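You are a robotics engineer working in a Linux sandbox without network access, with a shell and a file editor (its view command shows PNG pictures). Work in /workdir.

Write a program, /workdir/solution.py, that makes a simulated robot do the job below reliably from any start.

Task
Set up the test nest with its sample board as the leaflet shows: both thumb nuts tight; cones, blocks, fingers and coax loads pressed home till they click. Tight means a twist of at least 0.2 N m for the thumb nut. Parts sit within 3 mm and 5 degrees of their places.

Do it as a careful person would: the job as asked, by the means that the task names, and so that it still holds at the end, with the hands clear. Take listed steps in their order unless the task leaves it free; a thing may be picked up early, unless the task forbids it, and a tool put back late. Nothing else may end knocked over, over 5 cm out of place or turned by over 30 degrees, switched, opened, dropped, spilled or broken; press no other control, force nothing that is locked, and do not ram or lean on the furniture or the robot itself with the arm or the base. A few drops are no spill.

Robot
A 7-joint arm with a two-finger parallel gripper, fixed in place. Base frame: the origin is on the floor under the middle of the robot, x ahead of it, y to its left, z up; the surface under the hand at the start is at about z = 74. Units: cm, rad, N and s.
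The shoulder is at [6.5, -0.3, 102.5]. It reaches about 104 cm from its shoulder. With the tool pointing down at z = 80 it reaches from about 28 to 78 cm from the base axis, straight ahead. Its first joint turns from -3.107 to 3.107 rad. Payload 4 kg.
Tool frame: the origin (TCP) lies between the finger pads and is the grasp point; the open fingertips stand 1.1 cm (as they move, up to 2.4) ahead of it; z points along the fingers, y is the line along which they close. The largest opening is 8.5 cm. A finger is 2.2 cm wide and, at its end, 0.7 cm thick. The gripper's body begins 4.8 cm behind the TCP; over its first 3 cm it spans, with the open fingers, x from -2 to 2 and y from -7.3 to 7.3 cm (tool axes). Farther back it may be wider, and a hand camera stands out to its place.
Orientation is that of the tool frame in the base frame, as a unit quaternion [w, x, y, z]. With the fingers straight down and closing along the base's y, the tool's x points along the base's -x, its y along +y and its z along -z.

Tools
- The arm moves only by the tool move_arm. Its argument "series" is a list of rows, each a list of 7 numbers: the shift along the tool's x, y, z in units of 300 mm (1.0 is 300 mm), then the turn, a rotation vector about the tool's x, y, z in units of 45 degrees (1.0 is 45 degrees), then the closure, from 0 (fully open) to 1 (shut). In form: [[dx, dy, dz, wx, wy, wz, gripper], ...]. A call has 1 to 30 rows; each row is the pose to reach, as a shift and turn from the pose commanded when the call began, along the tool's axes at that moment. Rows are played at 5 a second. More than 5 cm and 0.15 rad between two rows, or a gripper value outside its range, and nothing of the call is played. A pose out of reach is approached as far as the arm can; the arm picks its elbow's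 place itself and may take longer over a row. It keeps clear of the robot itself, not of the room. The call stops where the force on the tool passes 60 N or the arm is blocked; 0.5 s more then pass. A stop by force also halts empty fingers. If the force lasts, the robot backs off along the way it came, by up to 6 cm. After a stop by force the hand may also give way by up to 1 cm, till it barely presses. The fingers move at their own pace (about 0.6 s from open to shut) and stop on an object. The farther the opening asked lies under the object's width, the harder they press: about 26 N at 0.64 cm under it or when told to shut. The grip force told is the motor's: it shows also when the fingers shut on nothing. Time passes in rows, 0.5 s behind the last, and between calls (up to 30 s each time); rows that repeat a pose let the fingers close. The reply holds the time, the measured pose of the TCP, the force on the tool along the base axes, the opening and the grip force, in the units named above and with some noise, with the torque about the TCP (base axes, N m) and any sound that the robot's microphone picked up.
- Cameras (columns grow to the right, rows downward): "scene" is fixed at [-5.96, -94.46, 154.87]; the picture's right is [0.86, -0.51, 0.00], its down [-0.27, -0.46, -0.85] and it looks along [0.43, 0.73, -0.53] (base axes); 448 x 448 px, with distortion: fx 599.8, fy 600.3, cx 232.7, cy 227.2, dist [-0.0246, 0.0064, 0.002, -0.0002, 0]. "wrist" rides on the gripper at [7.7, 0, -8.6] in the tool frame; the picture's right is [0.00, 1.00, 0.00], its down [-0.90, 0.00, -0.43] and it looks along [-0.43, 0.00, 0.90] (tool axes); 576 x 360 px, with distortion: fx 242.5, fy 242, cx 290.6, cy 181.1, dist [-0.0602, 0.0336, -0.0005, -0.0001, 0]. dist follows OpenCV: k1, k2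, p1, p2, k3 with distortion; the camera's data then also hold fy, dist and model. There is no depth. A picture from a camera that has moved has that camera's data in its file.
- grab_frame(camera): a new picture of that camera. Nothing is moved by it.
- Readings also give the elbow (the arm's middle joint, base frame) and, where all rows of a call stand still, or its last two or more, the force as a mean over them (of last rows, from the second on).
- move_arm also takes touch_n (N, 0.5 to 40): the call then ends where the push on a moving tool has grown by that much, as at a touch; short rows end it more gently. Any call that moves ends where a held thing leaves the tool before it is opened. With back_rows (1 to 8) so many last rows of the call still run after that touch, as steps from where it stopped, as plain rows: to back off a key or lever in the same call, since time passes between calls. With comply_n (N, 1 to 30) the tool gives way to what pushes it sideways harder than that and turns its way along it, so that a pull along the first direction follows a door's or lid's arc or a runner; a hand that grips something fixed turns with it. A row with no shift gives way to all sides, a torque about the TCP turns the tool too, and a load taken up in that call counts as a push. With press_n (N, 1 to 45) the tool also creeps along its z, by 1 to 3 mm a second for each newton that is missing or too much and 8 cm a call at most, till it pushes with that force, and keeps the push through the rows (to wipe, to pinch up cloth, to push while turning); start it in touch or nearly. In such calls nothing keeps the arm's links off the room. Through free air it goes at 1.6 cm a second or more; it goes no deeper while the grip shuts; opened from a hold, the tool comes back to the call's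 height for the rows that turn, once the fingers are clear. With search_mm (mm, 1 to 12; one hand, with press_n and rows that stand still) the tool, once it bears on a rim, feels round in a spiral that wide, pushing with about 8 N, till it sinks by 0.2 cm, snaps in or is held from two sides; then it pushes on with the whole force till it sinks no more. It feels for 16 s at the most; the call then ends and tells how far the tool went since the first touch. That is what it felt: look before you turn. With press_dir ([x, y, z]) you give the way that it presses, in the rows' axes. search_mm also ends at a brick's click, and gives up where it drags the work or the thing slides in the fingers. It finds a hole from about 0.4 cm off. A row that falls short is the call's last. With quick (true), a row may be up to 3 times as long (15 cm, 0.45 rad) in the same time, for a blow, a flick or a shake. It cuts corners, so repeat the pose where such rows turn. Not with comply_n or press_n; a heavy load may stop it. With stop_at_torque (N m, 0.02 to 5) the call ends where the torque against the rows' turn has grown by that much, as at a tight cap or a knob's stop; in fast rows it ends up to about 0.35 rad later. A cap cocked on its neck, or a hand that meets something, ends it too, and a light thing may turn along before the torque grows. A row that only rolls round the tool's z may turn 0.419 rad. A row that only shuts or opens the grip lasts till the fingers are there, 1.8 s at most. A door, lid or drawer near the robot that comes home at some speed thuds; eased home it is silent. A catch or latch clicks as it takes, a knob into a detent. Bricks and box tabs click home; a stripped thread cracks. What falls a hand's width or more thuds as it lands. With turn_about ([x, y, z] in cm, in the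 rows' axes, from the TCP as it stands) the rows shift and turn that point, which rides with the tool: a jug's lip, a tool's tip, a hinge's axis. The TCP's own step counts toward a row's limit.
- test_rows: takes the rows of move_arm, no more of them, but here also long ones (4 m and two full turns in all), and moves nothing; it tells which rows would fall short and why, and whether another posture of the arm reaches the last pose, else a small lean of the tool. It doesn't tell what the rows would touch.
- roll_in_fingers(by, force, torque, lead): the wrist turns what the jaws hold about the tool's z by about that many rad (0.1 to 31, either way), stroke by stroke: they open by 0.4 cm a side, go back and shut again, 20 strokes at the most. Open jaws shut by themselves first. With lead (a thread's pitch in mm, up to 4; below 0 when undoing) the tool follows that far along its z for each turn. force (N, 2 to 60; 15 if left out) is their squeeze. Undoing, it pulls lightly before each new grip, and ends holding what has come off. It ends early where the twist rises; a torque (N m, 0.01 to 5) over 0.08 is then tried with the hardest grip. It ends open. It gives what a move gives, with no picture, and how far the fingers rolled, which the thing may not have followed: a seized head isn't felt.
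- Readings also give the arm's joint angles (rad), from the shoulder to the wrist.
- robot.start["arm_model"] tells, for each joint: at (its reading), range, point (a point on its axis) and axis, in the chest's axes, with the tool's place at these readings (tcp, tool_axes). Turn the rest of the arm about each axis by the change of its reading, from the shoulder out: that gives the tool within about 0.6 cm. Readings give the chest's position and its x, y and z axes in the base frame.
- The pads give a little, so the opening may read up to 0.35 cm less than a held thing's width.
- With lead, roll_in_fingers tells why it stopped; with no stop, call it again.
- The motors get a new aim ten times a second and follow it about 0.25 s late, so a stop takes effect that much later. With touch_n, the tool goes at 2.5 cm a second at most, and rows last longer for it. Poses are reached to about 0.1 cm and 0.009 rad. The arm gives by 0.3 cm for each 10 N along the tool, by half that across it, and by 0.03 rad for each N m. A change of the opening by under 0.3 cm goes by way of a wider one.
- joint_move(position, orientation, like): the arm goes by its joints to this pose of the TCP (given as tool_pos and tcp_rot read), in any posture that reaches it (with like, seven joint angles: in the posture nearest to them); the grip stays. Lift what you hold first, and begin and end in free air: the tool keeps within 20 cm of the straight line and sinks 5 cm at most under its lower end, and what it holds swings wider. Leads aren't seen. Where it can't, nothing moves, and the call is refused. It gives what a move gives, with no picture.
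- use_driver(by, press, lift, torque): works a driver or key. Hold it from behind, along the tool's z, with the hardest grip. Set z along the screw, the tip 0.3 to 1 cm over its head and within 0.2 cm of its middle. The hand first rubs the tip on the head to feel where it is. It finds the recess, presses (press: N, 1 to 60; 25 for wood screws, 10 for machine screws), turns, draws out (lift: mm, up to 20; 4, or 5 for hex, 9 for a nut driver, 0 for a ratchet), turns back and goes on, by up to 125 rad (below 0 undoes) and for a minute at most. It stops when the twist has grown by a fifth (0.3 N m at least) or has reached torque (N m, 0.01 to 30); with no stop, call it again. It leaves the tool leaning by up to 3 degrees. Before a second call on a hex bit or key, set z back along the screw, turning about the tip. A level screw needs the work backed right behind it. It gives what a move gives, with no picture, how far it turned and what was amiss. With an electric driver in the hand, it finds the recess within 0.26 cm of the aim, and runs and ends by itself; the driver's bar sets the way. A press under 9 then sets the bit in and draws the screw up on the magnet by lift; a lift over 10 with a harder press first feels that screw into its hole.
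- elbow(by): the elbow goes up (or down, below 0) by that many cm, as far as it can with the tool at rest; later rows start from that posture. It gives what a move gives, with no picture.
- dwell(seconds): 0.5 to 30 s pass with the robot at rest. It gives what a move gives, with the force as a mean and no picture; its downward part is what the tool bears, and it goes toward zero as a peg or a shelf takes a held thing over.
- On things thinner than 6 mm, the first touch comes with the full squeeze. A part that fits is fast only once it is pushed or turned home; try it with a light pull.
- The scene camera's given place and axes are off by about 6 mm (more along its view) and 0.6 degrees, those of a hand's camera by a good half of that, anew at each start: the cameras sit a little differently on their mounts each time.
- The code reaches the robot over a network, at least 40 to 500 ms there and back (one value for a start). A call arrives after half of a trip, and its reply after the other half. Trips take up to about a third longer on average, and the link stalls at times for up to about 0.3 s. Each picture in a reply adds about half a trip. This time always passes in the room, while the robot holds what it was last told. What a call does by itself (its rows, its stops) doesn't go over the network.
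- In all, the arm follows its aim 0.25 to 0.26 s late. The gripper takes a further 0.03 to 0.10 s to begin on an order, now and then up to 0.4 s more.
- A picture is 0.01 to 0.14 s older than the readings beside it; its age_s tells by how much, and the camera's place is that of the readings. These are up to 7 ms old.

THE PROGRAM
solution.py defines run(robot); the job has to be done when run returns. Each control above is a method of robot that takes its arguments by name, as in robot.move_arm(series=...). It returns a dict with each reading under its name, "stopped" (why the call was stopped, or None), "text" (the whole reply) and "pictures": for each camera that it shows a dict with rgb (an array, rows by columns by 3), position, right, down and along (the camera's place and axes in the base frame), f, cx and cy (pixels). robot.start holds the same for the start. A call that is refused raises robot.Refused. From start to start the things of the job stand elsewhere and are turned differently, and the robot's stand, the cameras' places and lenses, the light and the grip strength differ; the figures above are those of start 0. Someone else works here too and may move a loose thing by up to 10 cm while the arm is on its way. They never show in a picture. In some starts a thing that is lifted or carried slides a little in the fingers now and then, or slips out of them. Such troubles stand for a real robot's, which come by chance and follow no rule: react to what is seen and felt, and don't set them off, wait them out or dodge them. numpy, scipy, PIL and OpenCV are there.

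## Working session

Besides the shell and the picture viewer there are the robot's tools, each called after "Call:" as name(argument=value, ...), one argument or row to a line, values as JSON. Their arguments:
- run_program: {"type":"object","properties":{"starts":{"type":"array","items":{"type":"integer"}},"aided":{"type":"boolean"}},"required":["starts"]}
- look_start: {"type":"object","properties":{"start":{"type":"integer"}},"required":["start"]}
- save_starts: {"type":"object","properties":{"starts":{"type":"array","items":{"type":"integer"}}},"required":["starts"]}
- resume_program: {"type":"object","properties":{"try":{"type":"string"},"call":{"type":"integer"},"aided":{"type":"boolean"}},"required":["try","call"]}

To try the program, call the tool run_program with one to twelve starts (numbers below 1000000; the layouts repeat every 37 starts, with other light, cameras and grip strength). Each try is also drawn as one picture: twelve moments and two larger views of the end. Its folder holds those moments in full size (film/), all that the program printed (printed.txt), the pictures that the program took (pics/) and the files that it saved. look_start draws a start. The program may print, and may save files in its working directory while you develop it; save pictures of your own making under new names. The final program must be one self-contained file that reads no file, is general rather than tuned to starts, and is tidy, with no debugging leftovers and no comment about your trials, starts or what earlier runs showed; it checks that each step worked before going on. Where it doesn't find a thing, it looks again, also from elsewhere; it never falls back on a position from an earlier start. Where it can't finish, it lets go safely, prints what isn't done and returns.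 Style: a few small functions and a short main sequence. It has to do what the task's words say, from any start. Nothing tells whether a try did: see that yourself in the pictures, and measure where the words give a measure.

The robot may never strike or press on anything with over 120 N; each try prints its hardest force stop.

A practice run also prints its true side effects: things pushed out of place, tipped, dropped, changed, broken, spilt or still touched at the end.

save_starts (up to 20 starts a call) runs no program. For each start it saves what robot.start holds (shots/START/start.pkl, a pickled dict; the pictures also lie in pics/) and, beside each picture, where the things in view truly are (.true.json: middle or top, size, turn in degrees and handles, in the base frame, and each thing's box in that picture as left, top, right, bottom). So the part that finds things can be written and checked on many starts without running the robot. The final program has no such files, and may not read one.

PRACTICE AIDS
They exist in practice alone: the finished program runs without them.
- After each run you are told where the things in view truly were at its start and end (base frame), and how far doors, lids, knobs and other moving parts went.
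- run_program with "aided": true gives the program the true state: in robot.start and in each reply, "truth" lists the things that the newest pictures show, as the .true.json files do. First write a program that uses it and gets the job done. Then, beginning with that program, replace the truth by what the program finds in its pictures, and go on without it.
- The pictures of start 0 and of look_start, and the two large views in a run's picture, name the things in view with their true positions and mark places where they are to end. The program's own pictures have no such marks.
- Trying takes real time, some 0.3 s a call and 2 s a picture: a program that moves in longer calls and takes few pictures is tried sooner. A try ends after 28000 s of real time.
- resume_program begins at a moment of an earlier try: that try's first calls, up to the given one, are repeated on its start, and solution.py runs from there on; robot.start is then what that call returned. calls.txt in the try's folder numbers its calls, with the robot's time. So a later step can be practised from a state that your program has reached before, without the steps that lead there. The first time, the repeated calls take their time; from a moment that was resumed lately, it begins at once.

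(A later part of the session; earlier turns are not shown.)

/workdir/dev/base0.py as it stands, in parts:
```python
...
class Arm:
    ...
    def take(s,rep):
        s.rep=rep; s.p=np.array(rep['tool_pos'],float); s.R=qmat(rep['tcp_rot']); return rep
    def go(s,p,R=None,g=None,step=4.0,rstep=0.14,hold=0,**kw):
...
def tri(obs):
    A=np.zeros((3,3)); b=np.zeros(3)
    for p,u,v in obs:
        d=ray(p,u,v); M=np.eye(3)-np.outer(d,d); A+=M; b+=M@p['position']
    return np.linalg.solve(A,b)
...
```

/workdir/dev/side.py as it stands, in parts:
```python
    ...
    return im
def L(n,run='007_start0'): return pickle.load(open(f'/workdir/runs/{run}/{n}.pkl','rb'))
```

View /workdir/v/a.png

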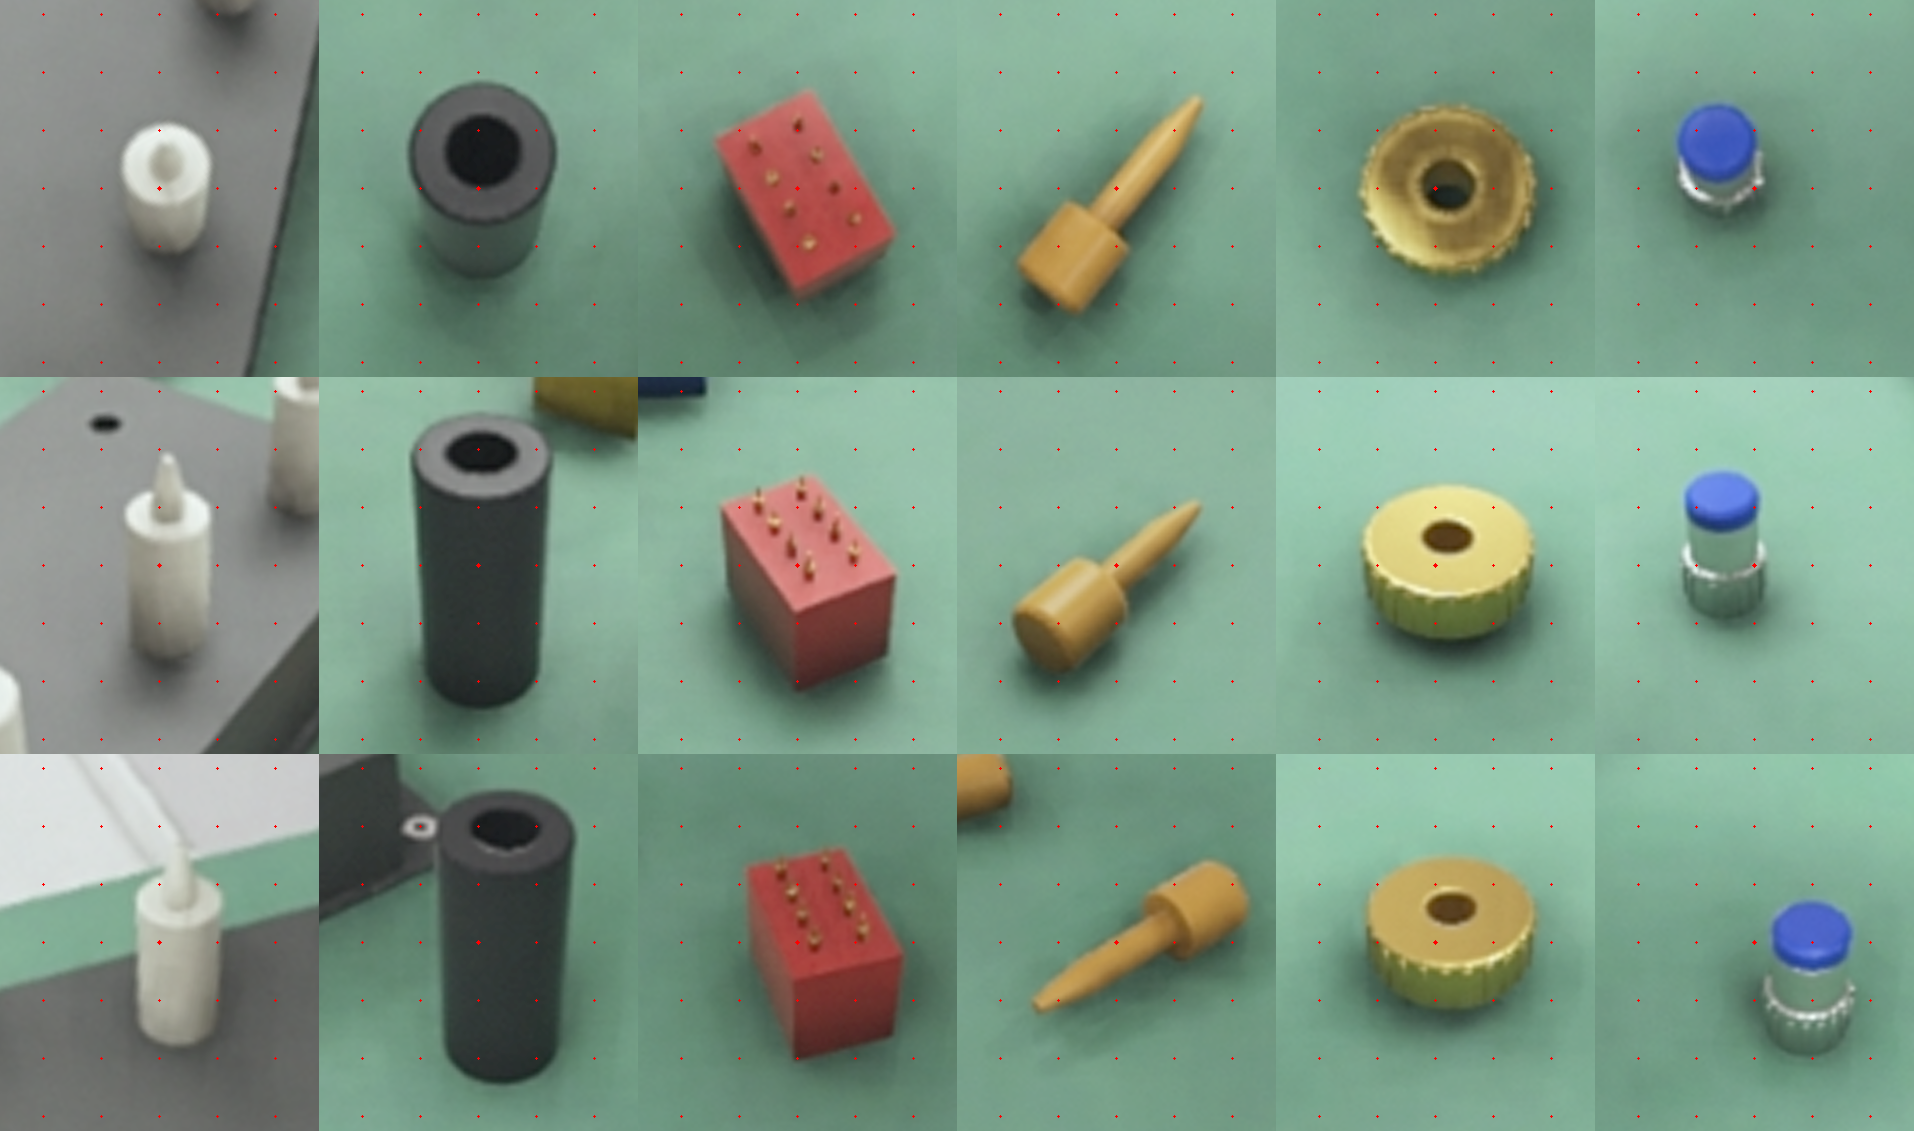

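```bash
cd /workdir; mkdir -p src; cat > src/10_geometry.py <<'EOF'
"""Sets up the test nest as its leaflet shows. Lengths are in cm, angles in rad, forces in N."""
import itertools
from dataclasses import dataclass, field

import cv2
import numpy as np
from scipy.spatial.transform import Rotation

cv2.setNumThreads(1)
X, Y, Z = np.eye(3)
BENCH = 74.0


# ---------------------------------------------------------------- poses (4 x 4 matrices)

def shift(*by):
    T = np.eye(4)
    T[:3, 3] = np.hstack(by)
    return T


def turn(rotvec, about=(0, 0, 0)):
    T = np.eye(4)
    T[:3, :3] = cv2.Rodrigues(np.asarray(rotvec, float))[0]
    T[:3, 3] = about - T[:3, :3] @ about
    return T


def inv(T):
    return np.linalg.inv(T)


def carry(T, points):
    return np.asarray(points) @ T[:3, :3].T + T[:3, 3]


def rotvec(T):
    return Rotation.from_matrix(T[:3, :3]).as_rotvec()


def norm(v):
    return np.linalg.norm(v, axis=-1)


def unit(v):
    return v / np.maximum(norm(v), 1e-9)[..., None]


def wrap(angle):
    return (angle + np.pi) % (2 * np.pi) - np.pi


def heading(v):
    return np.arctan2(v[1], v[0])


def apart(A, B):
    """Distance and angle between two poses."""
    return norm(A[:3, 3] - B[:3, 3]), norm(rotvec(inv(A) @ B))


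def between(A, B, share):
    T = A @ turn(share * rotvec(inv(A) @ B))
    T[:3, 3] = A[:3, 3] + share * (B[:3, 3] - A[:3, 3])
    return T


def spread(lo, hi, step):
    return np.linspace(lo, hi, max(2, int(np.ceil(abs(hi - lo) / step)) + 1))


def circle(x, y, z, r, step):
    """Points on a level circle, and their outward directions."""
    a = np.linspace(0, 2 * np.pi, max(14, int(2 * np.pi * r / step)), endpoint=False)
    out = np.column_stack([np.cos(a), np.sin(a), 0 * a])
    return np.array([x, y, z]) + r * out, out


# ---------------------------------------------------------------- shapes

class Shape:
    """A body of boxes (x0, x1, y0, y1, z0, z1) and upright rods (x, y, z0, z1, r0, r1).

    Rings (x, y, z, r) are the rims of holes and screws that show from above.
    """

    def __init__(self, boxes=(), rods=(), rings=(), step=0.25):
        self.boxes = np.array(boxes, float).reshape(-1, 3, 2)
        self.rods = np.array(rods, float).reshape(-1, 6)
        self.rings, self.step = rings, step
        self.skin = self._skin(2 * step)
        self.middle = (self.skin.min(0) + self.skin.max(0)) / 2
        self.radius = norm(self.skin - self.middle).max()
        self.creases = [np.vstack(column) for column in zip(*self._creases())]

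    def _skin(self, step):
        points = []
        for box in self.boxes:
            grid = np.stack(np.meshgrid(*[spread(*side, step) for side in box]), -1).reshape(-1, 3)
            points.append(grid[np.isclose(grid[:, :, None], box).any((1, 2))])
        for x, y, z0, z1, r0, r1 in self.rods:
            points += [circle(x, y, z, np.interp(z, (z0, z1), (r0, r1)), step)[0] for z in spread(z0, z1, step)]
        return np.vstack(points)

    def _creases(self):
        """Yields edge points with their direction and the normals of the two faces that meet there."""
        for box, k, i, j in itertools.product(self.boxes, range(3), (0, 1), (0, 1)):
            a, b = (k + 1) % 3, (k + 2) % 3
            along = spread(*box[k], self.step)
            points = np.zeros((len(along) - 1, 3))
            points[:, k], points[:, a], points[:, b] = (along[1:] + along[:-1]) / 2, box[a, i], box[b, j]
            axes = np.eye(3)[:, None] + 0 * points
            yield points, axes[k], (2 * i - 1) * axes[a], (2 * j - 1) * axes[b]
        for x, y, z0, z1, r0, r1 in self.rods:
            for z, r, face, joined in ((z0, r0, -Z, (2, 3, 5)), (z1, r1, Z, (3, 2, 4))):
                if not any(np.allclose(rod[[0, 1, joined[1], joined[2]]], (x, y, z, r)) for rod in self.rods):
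                    points, out = circle(x, y, z, r, self.step)
                    yield points, np.cross(Z, out), out, face + 0 * out
        for ring in self.rings:
            points, out = circle(*ring, self.step / 2)
            yield points, np.cross(Z, out), Z + 0 * out, Z + 0 * out

    def edges(self, eye):
        """The points and directions of the edges that face an eye."""
        points, along, first, second = self.creases
        seen = (((eye - points) * first).sum(1) > 0) | (((eye - points) * second).sum(1) > 0)
        points, along = [points[seen]], [along[seen]]
        for x, y, z0, z1, r0, r1 in self.rods:
            to_eye = eye - (x, y, z0)
            cosine = (r0 + (r1 - r0) * to_eye[2] / (z1 - z0)) / max(norm(to_eye[:2]), 1e-6)
            for side in (-1, 1) if abs(cosine) < 1 else ():
                angle = heading(to_eye) + side * np.arccos(cosine)
                out = np.array([np.cos(angle), np.sin(angle), 0])
                a, b = (x, y, z0) + r0 * out, (x, y, z1) + r1 * out
                share = spread(0, 1, self.step / (z1 - z0))
                points.append(a + (share[1:] + share[:-1])[:, None] / 2 * (b - a))
                along.append(unit(b - a) + 0 * points[-1])
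        return np.vstack(points), np.vstack(along)

    def distance(self, points):
        """How far points lie from the body; below 0 inside it."""
        nearest = np.full(len(points), np.inf)
        for box in self.boxes:
            over = np.abs(points - box.mean(1)) - (box[:, 1] - box[:, 0]) / 2
            nearest = np.minimum(nearest, norm(np.maximum(over, 0)) + np.minimum(over.max(1), 0))
        for x, y, z0, z1, r0, r1 in self.rods:
            side = np.hypot(points[:, 0] - x, points[:, 1] - y) - np.interp(points[:, 2], (z0, z1), (r0, r1))
            end = np.maximum(z0 - points[:, 2], points[:, 2] - z1)
            outside = np.hypot(np.maximum(side, 0), np.maximum(end, 0))
            nearest = np.minimum(nearest, outside + np.minimum(np.maximum(side, end), 0))
        return nearest

    def hides(self, points, eye):
        """Which points the body hides from an eye."""
        rays = eye - points
        rays = np.where(np.abs(rays) < 1e-9, 1e-9, rays)
        hidden = np.zeros(len(points), bool)
        start = 0.06 / norm(rays)
        for box in self.boxes:
            a, b = (box[:, 0] + 0.01 - points) / rays, (box[:, 1] - 0.01 - points) / rays
            hidden |= np.maximum(np.minimum(a, b).max(1), start) < np.minimum(np.maximum(a, b).min(1), 1)
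        for x, y, z0, z1, r0, r1 in self.rods:
            a, b = (z0 + 0.01 - points[:, 2]) / rays[:, 2], (z1 - 0.01 - points[:, 2]) / rays[:, 2]
            lo, hi = np.maximum(np.minimum(a, b), start), np.minimum(np.maximum(a, b), 1)
            closest = np.clip((((x, y) - points[:, :2]) * rays[:, :2]).sum(1) / (rays[:, :2] ** 2).sum(1), lo, hi)
            at = points + closest[:, None] * rays
            hidden |= (lo < hi) & (norm(at[:, :2] - (x, y)) < np.interp(at[:, 2], (z0, z1), (r0, r1)) - 0.03)
        return hidden


def box(half_x, half_y, z0, z1, x=0.0, y=0.0):
    return x - half_x, x + half_x, y - half_y, y + half_y, z0, z1


def rod(r, z0, z1, x=0.0, y=0.0, to=None):
    return x, y, z0, z1, r, r if to is None else to


def corners(x, y):
    return [(-x, y), (x, y), (-x, -y), (x, -y)]
EOF
cat > src/30_view.py <<'EOF'


# ---------------------------------------------------------------- pictures and edge fitting

class View:
    """A picture, the pose of its camera, and the shapes (with poses) of the hand that stand in it."""

    def __init__(self, picture, correction=np.eye(4), screens=()):
        self.rgb, self.screens = picture['rgb'], screens
        self.given = shift(picture['position'])
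        axes = np.column_stack([picture[k] for k in ('right', 'down', 'along')])
        self.given[:3, :3] = Rotation.from_matrix(axes).as_matrix()
        self.pose = self.given @ correction
        self.lens = np.array([[picture['f'], 0, picture['cx']],
                              [0, picture.get('fy', picture['f']), picture['cy']], [0, 0, 1]])
        self.dist = np.array(picture.get('dist', np.zeros(5)), float)

    @property
    def eye(self):
        return self.pose[:3, 3]

    def project(self, points):
        local = (np.asarray(points) - self.eye) @ self.pose[:3, :3]
        x, y = np.clip(local[..., :2] / np.maximum(local[..., 2:], 1e-3), -3, 3).T
        k1, k2, p1, p2, k3 = self.dist
        r2 = np.minimum(x * x + y * y, 3)
        gain = 1 + r2 * (k1 + r2 * (k2 + r2 * k3))
        bent = np.array([x * gain + 2 * p1 * x * y + p2 * (r2 + 2 * x * x),
                         y * gain + 2 * p2 * x * y + p1 * (r2 + 2 * y * y)]).T
        return bent * self.lens.diagonal()[:2] + self.lens[:2, 2]

    def rays(self, pixels):
        flat = cv2.undistortPoints(np.asarray(pixels, float).reshape(-1, 1, 2), self.lens, self.dist)[:, 0]
        return unit(np.column_stack([flat, np.ones(len(flat))])) @ self.pose[:3, :3].T

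    def on_level(self, pixels, z):
        rays = self.rays(pixels)
        return self.eye + rays * (z - self.eye[2]) / np.minimum(rays[:, 2:], -1e-3)

    def shows(self, points, screens=(), border=3):
        """Which points are in the picture and hidden by none of the screens."""
        pixels = self.project(points)
        seen = ((pixels > border) & (pixels < np.array(self.rgb.shape[1::-1]) - 1 - border)).all(1)
        for shape, T in [*self.screens, *screens]:
            rays = unit(points[seen] - self.eye)
            middle = carry(T, shape.middle) - self.eye
            if seen.any() and norm(np.cross(rays, middle)).min() < shape.radius:
                seen[seen] = ~shape.hides(carry(inv(T), points[seen]), carry(inv(T), self.eye))
        return seen

    def sample(self, image, pixels):
        pixels = pixels.astype(np.float32)
        return cv2.remap(image, pixels[..., 0], pixels[..., 1], cv2.INTER_LINEAR, borderMode=cv2.BORDER_REPLICATE)

    def tones(self):
        """The colours on a scale that shows steps in the dark as well as in the light."""
        if not hasattr(self, '_tones'):
            self._tones = np.sqrt(self.rgb.astype(np.float32) + 10) * 24
        return self._tones


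def visible_edges(view, shape, T, screens=()):
    points, along = shape.edges(carry(inv(T), view.eye))
    seen = view.shows(carry(T, points), [(shape, T), *screens])
    return points[seen], along[seen]


def edge_offsets(view, points, along, reach):
    """For each edge point: the offset (px) to the picture's nearest edge, its strength, and px per cm."""
    pixels = view.project(points)
    tangent = unit(view.project(points + 0.01 * along) - pixels)
    normal = tangent[:, ::-1] * (1, -1)
    steps = np.arange(-reach - 1.5, reach + 1.6, 0.5)
    line = pixels[:, None] + steps[:, None] * normal[:, None]
    profile = sum(view.sample(view.tones(), line + k * tangent[:, None]) for k in (-0.8, 0, 0.8)) / 3
    slope, steps = norm(profile[:, 4:] - profile[:, :-4]), steps[3:-3]
    before, here, after = slope[:, :-2], slope[:, 1:-1], slope[:, 2:]
    merit = np.where((here >= before) & (here > after), np.sqrt(here) * np.exp(-0.7 * (steps / reach) ** 2), 0)
    best = np.arange(len(points)), merit.argmax(1)
    bend = np.minimum(before[best] - 2 * here[best] + after[best], -1e-6)
    offset = steps[best[1]] + 0.5 * np.clip((before[best] - after[best]) / (2 * bend), -0.5, 0.5)
    strength = np.where(merit[best] > 0, np.clip((here[best] - 5) / 20, 0, 1), 0)
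    gain = np.column_stack([((view.project(points + 0.01 * axis) - pixels) * normal).sum(1) for axis in np.eye(3)])
    return offset, strength, gain / 0.01


def edge_rows(view, edges, T, reach, centre):
    """Offsets, weights and their derivatives for a shift and a turn about a centre, in the base frame."""
    points = carry(T, edges[0])
    offset, strength, gain = edge_offsets(view, points, edges[1] @ T[:3, :3].T, reach)
    return offset, strength, np.hstack([gain, np.cross(points - centre, gain)])


def robust_step(offset, strength, rows, reach, stiffness, drift):
    """The least-squares step that meets most edges, held back by a prior."""
    step = np.zeros(rows.shape[1])
    for scale in (0.6 * reach, 0.35 * reach, 0.25 * reach, 0.2 * reach):
        weight = strength / (1 + ((offset - rows @ step) / max(scale, 0.35)) ** 2) ** 2
        step = np.linalg.solve((rows.T * weight) @ rows + np.diag(stiffness),
                               rows.T @ (weight * offset) - stiffness * drift)
    return step


def fit(shape, T, views, slack, screens=(), reaches=(6, 4, 2.5, 1.5), axes=np.eye(3)):
    """Lays a shape's edges on those in the pictures; returns its pose and the share of edges that were met.

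    slack tells how far the pose may be off: shifts and turns along the given axes.
    """
    stiffness, drift = 1 / np.maximum(slack, 1e-5) ** 2, np.zeros(6)
    basis = np.kron(np.eye(2), axes)
    for reach in (*reaches, None):
        centre = carry(T, shape.middle)
        seen = [(view, visible_edges(view, shape, T, screens)) for view in views]
        rows = [edge_rows(view, edges, T, reach or 1.5, centre) for view, edges in seen if len(edges[0]) > 5]
        if not rows:
            return T, 0.0
        offset, strength, rows = (np.concatenate(column) for column in zip(*rows))
        if reach is None:
            return T, float(np.mean(strength * np.exp(-(offset / 0.8) ** 2)))
        step = robust_step(offset, strength, rows @ basis, reach, stiffness, drift)
        drift += step
        step = basis @ step
        T = shift(step[:3]) @ turn(step[3:], centre) @ T


def calibrate(things, views, correction, reaches=(6, 4, 2.5, 1.5, 1.5)):
    """Finds how the hand camera sits on its mount, from level things seen in many views."""
    level = [0, 1, 5]
    stiffness = np.r_[1 / np.repeat([0.5, 0.02], 3) ** 2, np.ones(3 * len(things))]
    for reach in reaches:
        stack = []
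        for view, (k, thing) in itertools.product(views, enumerate(things)):
            edges = visible_edges(view, thing.shape, thing.pose, [(o.shape, o.pose) for o in things if o is not thing])
            if len(edges[0]) > 30:
                offset, strength, own = edge_rows(view, edges, thing.pose, reach, thing.at)
                about_eye = own[:, 3:] + np.cross(thing.at - view.eye, own[:, :3])
                rows = np.zeros((len(offset), len(stiffness)))
                rows[:, :6] = -np.hstack([own[:, :3] @ view.pose[:3, :3], about_eye @ view.pose[:3, :3]])
                rows[:, 6 + 3 * k:9 + 3 * k] = own[:, level]
                stack.append((offset, strength, rows))
        offset, strength, rows = (np.concatenate(column) for column in zip(*stack))
        step = robust_step(offset, strength, rows, reach, stiffness, 0 * stiffness)
        correction = correction @ shift(step[:3]) @ turn(step[3:6])
        for view in views:
            view.pose = view.given @ correction
        for thing, (x, y, yaw) in zip(things, step[6:].reshape(-1, 3)):
            thing.pose = shift(x, y, 0) @ turn(yaw * Z, thing.at) @ thing.pose
    return correction
EOF
cat > dev/meas.py <<'EOF'
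import pickle,time
exec(open('/workdir/src/10_geometry.py').read()); exec(open('/workdir/src/30_view.py').read())
from scipy.optimize import minimize
np.set_printoptions(precision=3,suppress=True,linewidth=200)
def L(n,run='007_start0'): return pickle.load(open(f'/workdir/runs/{run}/{n}.pkl','rb'))
HAND=Shape([(-1.2,1.2,4.2,6,-4,1.2),(-1.2,1.2,-6,-4.2,-4,1.2),(-2,2,-8,8,-9,-2.6)],step=1)
def V(n,corr=np.eye(4),run='007_start0'):
    p=L(n,run); T=shift(p['tool_pos']); T[:3,:3]=p['R']; return View(p,corr,[(HAND,T)])
class Th:
    def __init__(s,shape,pose): s.shape=shape; s.pose=pose
    at=property(lambda s:s.pose[:3,3])
def draw(view,items,S=3,crop=None):
    im=cv2.resize(view.rgb[:,:,::-1],None,fx=S,fy=S,interpolation=cv2.INTER_CUBIC)
    for sh,T in items:
        e=visible_edges(view,sh,T,[i for i in items if i[1] is not T])[0]
        if len(e):
            for u in view.project(carry(T,e)): cv2.circle(im,tuple(int(x) for x in ((u+.5)*S-.5)*16),14,(255,0,255),-1,cv2.LINE_AA,4)
    if crop is not None:
        c,w,h=crop; u=view.project(np.array([c],float))[0]*S; im=cv2.getRectSubPix(im,(w,h),(float(u[0]),float(u[1])))
    return im
def dims(make,x0,views,sig=None,verbose=True):
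    """make(x)->(shape,T); Gauss-Newton by nearest model points"""
    x=np.array(x0,float); sig=np.full(len(x),0.5) if sig is None else np.array(sig,float)
    for reach in (4,3,2,1.5,1.5,1.5):
        O=[];W=[];J=[]
        sh,T=make(x); alts=[make(x+1e-4*e) for e in np.eye(len(x))]
        for v in views:
            p,a=sh.edges(carry(inv(T),v.eye)); seen=v.shows(carry(T,p),[(sh,T)]); P=carry(T,p[seen])
            if len(P)<3: continue
            o,s,g=edge_offsets(v,P,a[seen]@T[:3,:3].T,reach); j=[]
            for s2,T2 in alts:
                p2=carry(T2,s2.edges(carry(inv(T2),v.eye))[0])
                if len(p2)==len(p): d=p2[seen]-P
                else:
                    from scipy.spatial import cKDTree
                    d=p2[cKDTree(p2).query(P)[1]]-P
                j.append(np.clip((d*g).sum(1)/1e-4,-500,500))
            O.append(o);W.append(s);J.append(np.array(j).T)
        O,W,J=map(np.concatenate,(O,W,J))
        x=x+robust_step(O,W,J,reach,1/sig**2,x-x0)
    if verbose: print(x,'score',np.mean(W*np.exp(-(O/.8)**2)).round(2),'mad',np.median(np.abs(O[W>.5])).round(2))
    return x
EOF
cat > dev/m1.py <<'EOF'
exec(open('/workdir/dev/meas.py').read())
def flat(hx,hy,z,hx2,hy2,r,sx,sy,sr):
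    return Shape([box(hx,hy,z-.801,z)],rings=[(x,y,z,r) for x,y in corners(hx2,hy2)]+[(x,y,z+.03,sr) for x,y in corners(sx,sy)],step=0.37)
views=[V(f'B{k}') for k in range(13)]
x=np.array([13,6.5,3.4,6.45,2,.32,11.6,5.05,.36]); T=shift(47.2,6.55,74)@turn(np.radians(-38.8)*Z); corr=np.eye(4)
for it in range(6):
    th=Th(flat(*x),T); t=time.time()
    corr=calibrate([th],views,corr); T=th.pose
    print(corr[:3,3],rotvec(corr),T[:3,3],np.degrees(rotvec(T)),time.time()-t)
    x=dims(lambda x:(flat(*x),T),x,views)
for v in views:
    T2,s=fit(flat(*x),T,[v],np.array([1,1,1,0,0,.1])); print((T2-T)[:3,3],rotvec(inv(T)@T2),round(s,2))
pickle.dump((corr,T),open('/workdir/dev/cal0.pkl','wb'))
EOF
python3 dev/m1.py
```

```text
[0.226 0.054 0.078] [-0.002  0.001  0.003] [47.36   6.636 74.   ] [  0.      0.    -38.813] 0.37383151054382324
[13.     6.487  3.44   6.415  2.005  0.304 11.543  5.02   0.357] score 0.83 mad 0.18
[0.245 0.042 0.079] [-0.003 -0.     0.003] [47.368  6.632 74.   ] [  0.      0.    -38.836] 0.3132970333099365
[13.002  6.484  3.444  6.412  2.003  0.304 11.54   5.019  0.358] score 0.84 mad 0.17
[0.246 0.042 0.08 ] [-0.003 -0.     0.003] [47.369  6.632 74.   ] [  0.      0.    -38.838] 0.2284080982208252
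[13.001  6.483  3.445  6.412  2.003  0.304 11.539  5.018  0.358] score 0.84 mad 0.16
[0.247 0.041 0.081] [-0.003 -0.     0.003] [47.369  6.633 74.   ] [  0.      0.    -38.838] 0.23770880699157715
[13.001  6.483  3.445  6.411  2.003  0.304 11.538  5.018  0.358] score 0.84 mad 0.17
[0.247 0.041 0.082] [-0.003 -0.     0.003] [47.369  6.632 74.   ] [  0.      0.    -38.836] 0.27634572982788086
[13.     6.483  3.445  6.411  2.003  0.304 11.537  5.018  0.358] score 0.84 mad 0.16
[0.247 0.041 0.083] [-0.003 -0.     0.003] [47.369  6.633 74.   ] [  0.      0.    -38.837] 0.3198707103729248
[12.999  6.482  3.445  6.411  2.003  0.304 11.537  5.017  0.358] score 0.84 mad 0.16
[-0.005  0.013 -0.022] [-0.     0.    -0.001] 0.9
[-0.005 -0.007  0.003] [-0.  0. -0.] 0.89
[0.004 0.015 0.002] [0.    0.    0.001] 0.9
[ 0.014 -0.008 -0.01 ] [-0.  0.  0.] 0.82
[-0.006 -0.001 -0.013] [0.    0.    0.001] 0.88
[0.005 0.006 0.023] [0.    0.    0.001] 0.89
[ 0.079 -0.036  0.035] [ 0.     0.    -0.003] 0.74
[ 0.004 -0.019  0.013] [ 0.    -0.    -0.001] 0.91
[0.009 0.003 0.008] [ 0.    -0.    -0.001] 0.76
[ 0.01  -0.002  0.026] [-0.    -0.    -0.001] 0.88
[-0.006 -0.001  0.009] [-0.     0.     0.001] 0.87
[ 0.008 -0.007 -0.011] [-0.     0.     0.001] 0.85
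[-0.015 -0.003 -0.011] [ 0.  0. -0.] 0.85
```

```bash
cd /workdir; cat > dev/m2.py <<'EOF'
exec(open('/workdir/dev/meas.py').read())
corr,TB=pickle.load(open('/workdir/dev/cal0.pkl','rb'))
B=[V(f'B{k}',corr) for k in range(13)]
print('posts x,r,zs,rt,ztop'); x=dims(lambda x:(Shape(rods=[rod(x[1],3.4,x[2],s*x[0]) for s in(-1,1)]+[rod(x[3],x[2],x[4],s*x[0]) for s in(-1,1)]),TB),[10.3,.5,9,.4,10.7],B); posts=x
print('jacks x,y,r,ztop,rn,zn'); jk=dims(lambda x:(Shape(rods=[rod(x[2],x[5],x[3],s*x[0],x[1]) for s in(-1,1)]+[rod(x[4],3.44,x[5],s*x[0],x[1]) for s in(-1,1)]),TB),[3.0,-5,.28,4.7,.5,3.75],B)
def pockets(x):
    p,ix,iy,ox,oy,z=x
    return Shape([box(ox,(oy-iy)/2,3.44,z,0,s*(oy+iy)/2) for s in(-1,1)]+[box((p-2*ix)/2,iy,3.44,z,k*p) for k in(-1,0,1)]+[box((ox-1.5*p-ix)/2,iy,3.44,z,s*(ox+1.5*p+ix)/2) for s in (-1,1)])
print('pockets pitch,ix,iy,ox,oy,z'); pk=dims(lambda x:(pockets(x),TB),[2.6,1.0,1.5,5.15,1.75,4.0],B)
def P(x,y,z,yaw=0): return shift(x,y,z)@turn(yaw*Z)
PL=[V(f'PL{k}',corr) for k in range(5)]
def plate(x): return Shape([box(x[4],x[5],0,x[6])],rings=[(a,b,x[6],x[9]) for a,b in corners(x[7],x[8])]+[(s*x[10],0,x[6],x[11]) for s in (-1,1)]),P(*x[:4])
print('plate'); pl=dims(plate,[49.5,-20.5,75.6,-np.pi/2,12.2,2.5,.8,4.5,1.3,.32,10.3,.55],PL,[1,1,1,.1]+[.5]*8)
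HO=[V(f'HO{k}',corr) for k in range(5)]
def cones(x): return Shape(rods=sum([[rod(x[3],x[2],x[4],x[0],x[1]+5*k),rod(x[5],x[4],x[4]+.4,x[0],x[1]+5*k),rod(x[5],x[4]+.4,x[6],x[0],x[1]+5*k,x[7])] for k in range(4)],[]),step=.15),np.eye(4)
print('cones'); co=dims(cones,[37,33,77.2,.7,80,.25,81.2,.06],HO)
def holder(x): return Shape([box(x[3],x[4],74.4,x[2],x[0],x[1])],rings=[(x[5],33+5*k,x[2],x[6]) for k in range(4)]),np.eye(4)
print('holder'); ho=dims(holder,[39.5,40.5,77.2,4.5,9.5,42,.32],HO)
SL=[V(f'SL{k}',corr) for k in range(5)]
def sleeve(x): return Shape(rods=[rod(x[2],0,x[3])],rings=[(0,0,x[3],x[4])],step=.15),P(x[0],x[1],74)
print('sleeve'); sl=dims(sleeve,[49.1,48.9,1.1,5,.57],SL)
BL=[V(f'BL{k}',corr) for k in range(5)]
def block(x): return Shape([box(x[3],x[4],0,x[5])],step=.15),P(x[0],x[1],74,x[2])
print('block'); bl=dims(block,[59.5,25.4,np.radians(-132),.9,1.4,2.1],BL)
NU=[V(f'NU{k}',corr) for k in range(5)]
def nut(x): return Shape(rods=[rod(x[2],x[3],x[4])],rings=[(0,0,x[4],x[5])],step=.15),P(x[0],x[1],74)
print('nut'); nu=dims(nut,[60.4,-37.3,1.4,.5,1.5,.45],NU)
LO=[V(f'LO{k}',corr) for k in range(5)]
def load(x): return Shape(rods=[rod(x[2],0,x[3]),rod(x[4],x[3],x[5]),rod(x[6],x[5],x[7])],step=.15),P(x[0],x[1],74)
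T,s=fit(load([0,0,.7,.9,.6,2,.6,2.4])[0],P(61,-14.4,74),LO,np.array([1,1,0,0,0,0]),reaches=(10,6,4,2)); print(T[:3,3],s)
print('load'); lo=dims(load,[*T[:2,3],.7,.9,.59,2,.6,2.4],LO)
FI=[V(f'FI{k}',corr) for k in range(5)]
def finger(x): return Shape(rods=[rod(x[5],-x[6],0),rod(x[7],-x[8],-x[6]),rod(x[10],-x[9],-x[8],to=x[7])],step=.15),P(*x[:3],x[3])@turn(x[4]*Y)
f0=[0,0,0,0,0,.7,1.3,.29,3.3,4.3,.1]
for yaw in (164,-16):
  T,s=fit(finger(f0)[0],P(52.2,25,74.7,np.radians(yaw))@turn(np.pi/2*Y)@shift(0,0,2.15),FI,np.array([1,1,.2,.1,.1,.2])); print(T[:3,3],T[:3,2],s)
  if s>.5: f0[:5]=[*T[:3,3],heading(T[:3,2]),np.arccos(T[2,2])]
print('finger'); fi=dims(finger,f0,FI)
ims=[draw(B[11],[(pockets(pk),TB)],4,([47.3,6.6,77.5],600,380))]
for f,x,vs,c in ((plate,pl,PL,[49.5,-14,76]),(cones,co,HO,[37,38,79]),(holder,ho,HO,[39,36,77]),(load,lo,LO,[*lo[:2],75]),(finger,fi,FI,[52.2,25,74.7])):
    ims.append(draw(vs[3],[f(x)],6 if f in (load,finger,cones) else 3,(c,600,380)))
cv2.imwrite('/workdir/v/a.png',np.vstack([np.hstack(ims[:3]),np.hstack(ims[3:])]))
EOF
python3 dev/m2.py
```

```text
posts x,r,zs,rt,ztop
[10.523  0.489  9.111  0.401 10.629] score 0.68 mad 0.26
jacks x,y,r,ztop,rn,zn
[ 3.012 -5.031  0.231  4.584  0.481  3.616] score 0.73 mad 0.33
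pockets pitch,ix,iy,ox,oy,z
[2.518 1.1   1.665 4.882 1.685 4.033] score 0.57 mad 0.45
plate
[ 49.611 -20.415  76.483  -1.572  12.25    2.524  -0.01    4.409   1.304   0.286  10.532   0.518] score 0.94 mad 0.12
cones
[37.134 33.077 77.539  0.706 80.155  0.271 81.247  0.091] score 0.73 mad 0.23
holder
[39.618 40.587 77.443  4.51   9.723 42.137  0.295] score 0.76 mad 0.17
sleeve
[49.226 49.029  1.076  5.077  0.544] score 0.77 mad 0.26
block
[59.585 25.522 -2.311  0.906  1.411  2.149] score 0.67 mad 0.3
nut
[ 60.469 -37.267   1.374   0.601   1.522   0.431] score 0.73 mad 0.31
[ 61.141 -14.945  74.   ] 0.640135504994188
load
[ 61.147 -14.94    0.73    1.072   0.598   2.08    0.62    2.37 ] score 0.74 mad 0.26
[50.244 25.632 74.712] [-0.954  0.299 -0.004] 0.07118727198258185
[54.254 24.464 74.643] [ 0.961 -0.277 -0.004] 0.07007464243276805
finger
[ 0.008  0.06  -0.019  0.002 -0.031  0.69   1.305  0.29   3.3    4.306  0.11 ] score 0.01 mad nan
numpy/_core/fromnumeric.py:3860: RuntimeWarning: Mean of empty slice.
  return _methods._mean(a, axis=axis, dtype=dtype,
numpy/_core/_methods.py:144: RuntimeWarning: invalid value encountered in scalar divide
  ret = ret.dtype.type(ret / rcount)
```

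View /workdir/v/a.png

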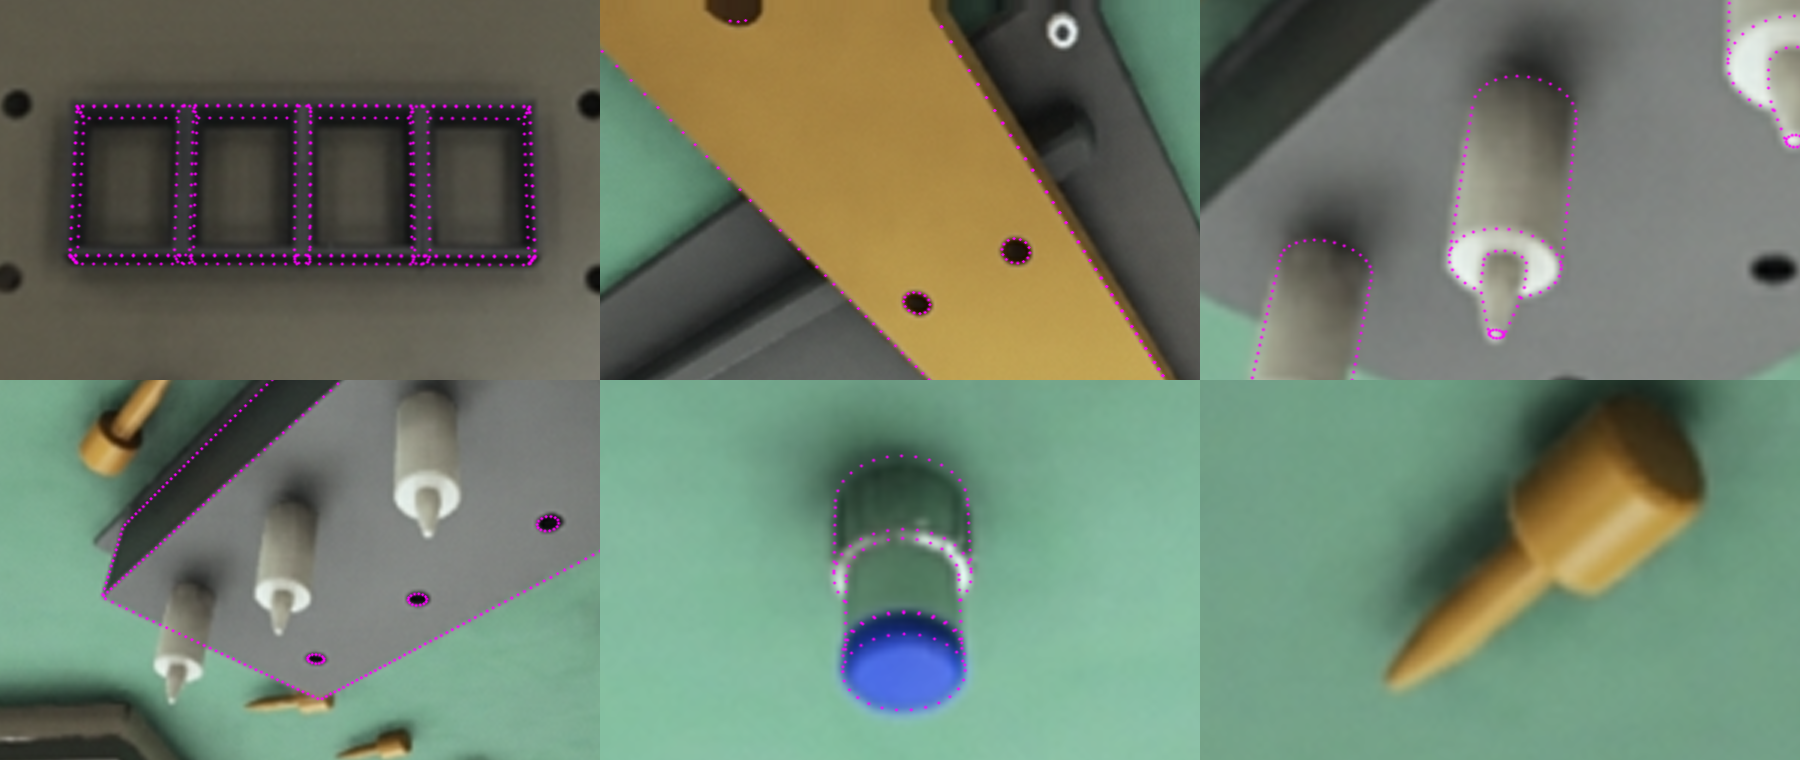

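```bash
cd /workdir; cat >> dev/meas.py <<'EOF'
def rect(v,T,w,h,s,gam=.75):
    gx,gy=np.meshgrid((np.arange(int(w*s))+.5)/s-w/2,h/2-(np.arange(int(h*s))+.5)/s)
    uv=v.project(carry(T,np.c_[gx.ravel(),gy.ravel(),0*gx.ravel()])).reshape(*gx.shape,2).astype(np.float32)
    im=cv2.remap(v.rgb[:,:,::-1],uv[...,0],uv[...,1],cv2.INTER_CUBIC)
    im=(255*(im/255.)**gam).astype(np.uint8)
    for x in range(-int(w/2),int(w/2)+1):
        for y in range(-int(h/2),int(h/2)+1):
            cv2.circle(im,(int((x+w/2)*s),int((h/2-y)*s)),2 if (x%5==0 and y%5==0) else 1,(0,0,255),-1)
    return im
def P(x,y,z,yaw=0): return shift(x,y,z)@turn(yaw*Z)
EOF
cat > dev/m3.py <<'EOF'
exec(open('/workdir/dev/meas.py').read())
corr,TB=pickle.load(open('/workdir/dev/cal0.pkl','rb'))
FI=[V(f'FI{k}',corr) for k in range(5)]
def finger(x): return Shape(rods=[rod(x[5],-x[6],0),rod(x[7],-x[8],-x[6]),rod(x[10],-x[9],-x[8],to=x[7])],step=.15),P(*x[:3],x[3])@turn(x[4]*Y)
f0=[0,0,0,0,0,.7,1.3,.29,3.3,4.3,.1]
for yaw in (74,-106):
  T,s=fit(finger(f0)[0],P(52.3,25.1,74.7,np.radians(yaw))@turn(np.pi/2*Y)@shift(0,0,2.15),FI,np.array([1,1,.2,.1,.1,.2])); print(T[:3,3],T[:3,2],s)
  if s>.5: f0[:5]=[*T[:3,3],heading(T[:3,2]),np.arccos(T[2,2])]
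print('finger'); fi=dims(finger,f0,FI)
BO=[V(f'BO{k}',corr) for k in range(5)]
sh=Shape([box(7.5,2.9,0,.16)],rings=[(x,y,.16,.31) for x,y in corners(6.4,2)])
best=max((fit(sh,P(37.2,-24.5,76,np.radians(176))@turn(r*X)@shift(0,0,-.6),BO,np.array([1,1,1,.2,.2,.1]),reaches=(12,8,6,4,2,1.5)) for r in(-.35,.35)),key=lambda r:r[1]); T=best[0]; print(best)
x=dims(lambda x:(Shape([box(x[0],x[1],0,.16)],rings=[(a,b,.16,x[4]) for a,b in corners(x[2],x[3])]),T@shift(0,0,x[5])),[7.5,2.9,6.4,2,.31,0],BO)
for g in ([1.7,1.6,.55,-1.3,.1],[.75,.6,1.2,2.2,-1.8],[.65,.65,.3,2.5,.9]):
    print(dims(lambda x:(Shape([box(x[0],x[1],.16,*x[2:])]),T),g,BO))
a=[rect(BO[k],T@shift(0,0,.16),18,8,50) for k in (0,2)]
b=[rect(V('PL0',corr),P(44,-20.5,74.3,-np.pi/2),30,24,30),rect(V('HO0',corr),P(39.6,40.6,74.3,-np.pi/2),30,24,30)]
cv2.imwrite('/workdir/v/a.png',np.vstack([np.hstack(a),np.hstack(b)]))
EOF
python3 dev/m3.py
```

```text
[52.855 27.066 74.79 ] [ 0.271  0.962 -0.001] 0.5901522994700222
[51.741 22.97  74.758] [-0.256 -0.967 -0.017] 0.2768682414926773
finger
[52.87  27.064 74.801  1.292  1.567  0.67   1.366  0.293  3.259  4.243  0.11 ] score 0.69 mad 0.28
(array([[ -0.998,  -0.067,   0.   ,  37.218],
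       [  0.064,  -0.941,   0.333, -24.741],
       [ -0.022,   0.332,   0.943,  75.497],
       [  0.   ,   0.   ,   0.   ,   1.   ]]), 0.6248366793235833)
[7.499 2.867 6.414 1.99  0.342 0.019] score 0.66 mad 0.38
[ 1.606  1.608  0.729 -1.398 -0.008] score 0.69 mad 0.3
[ 1.606  1.608  0.729 -1.398 -0.008]
[ 0.91   0.601  1.124  2.118 -1.91 ] score 0.74 mad 0.27
[ 0.91   0.601  1.124  2.118 -1.91 ]
[0.756 0.77  0.33  2.451 0.94 ] score 0.32 mad 0.41
[0.756 0.77  0.33  2.451 0.94 ]
```

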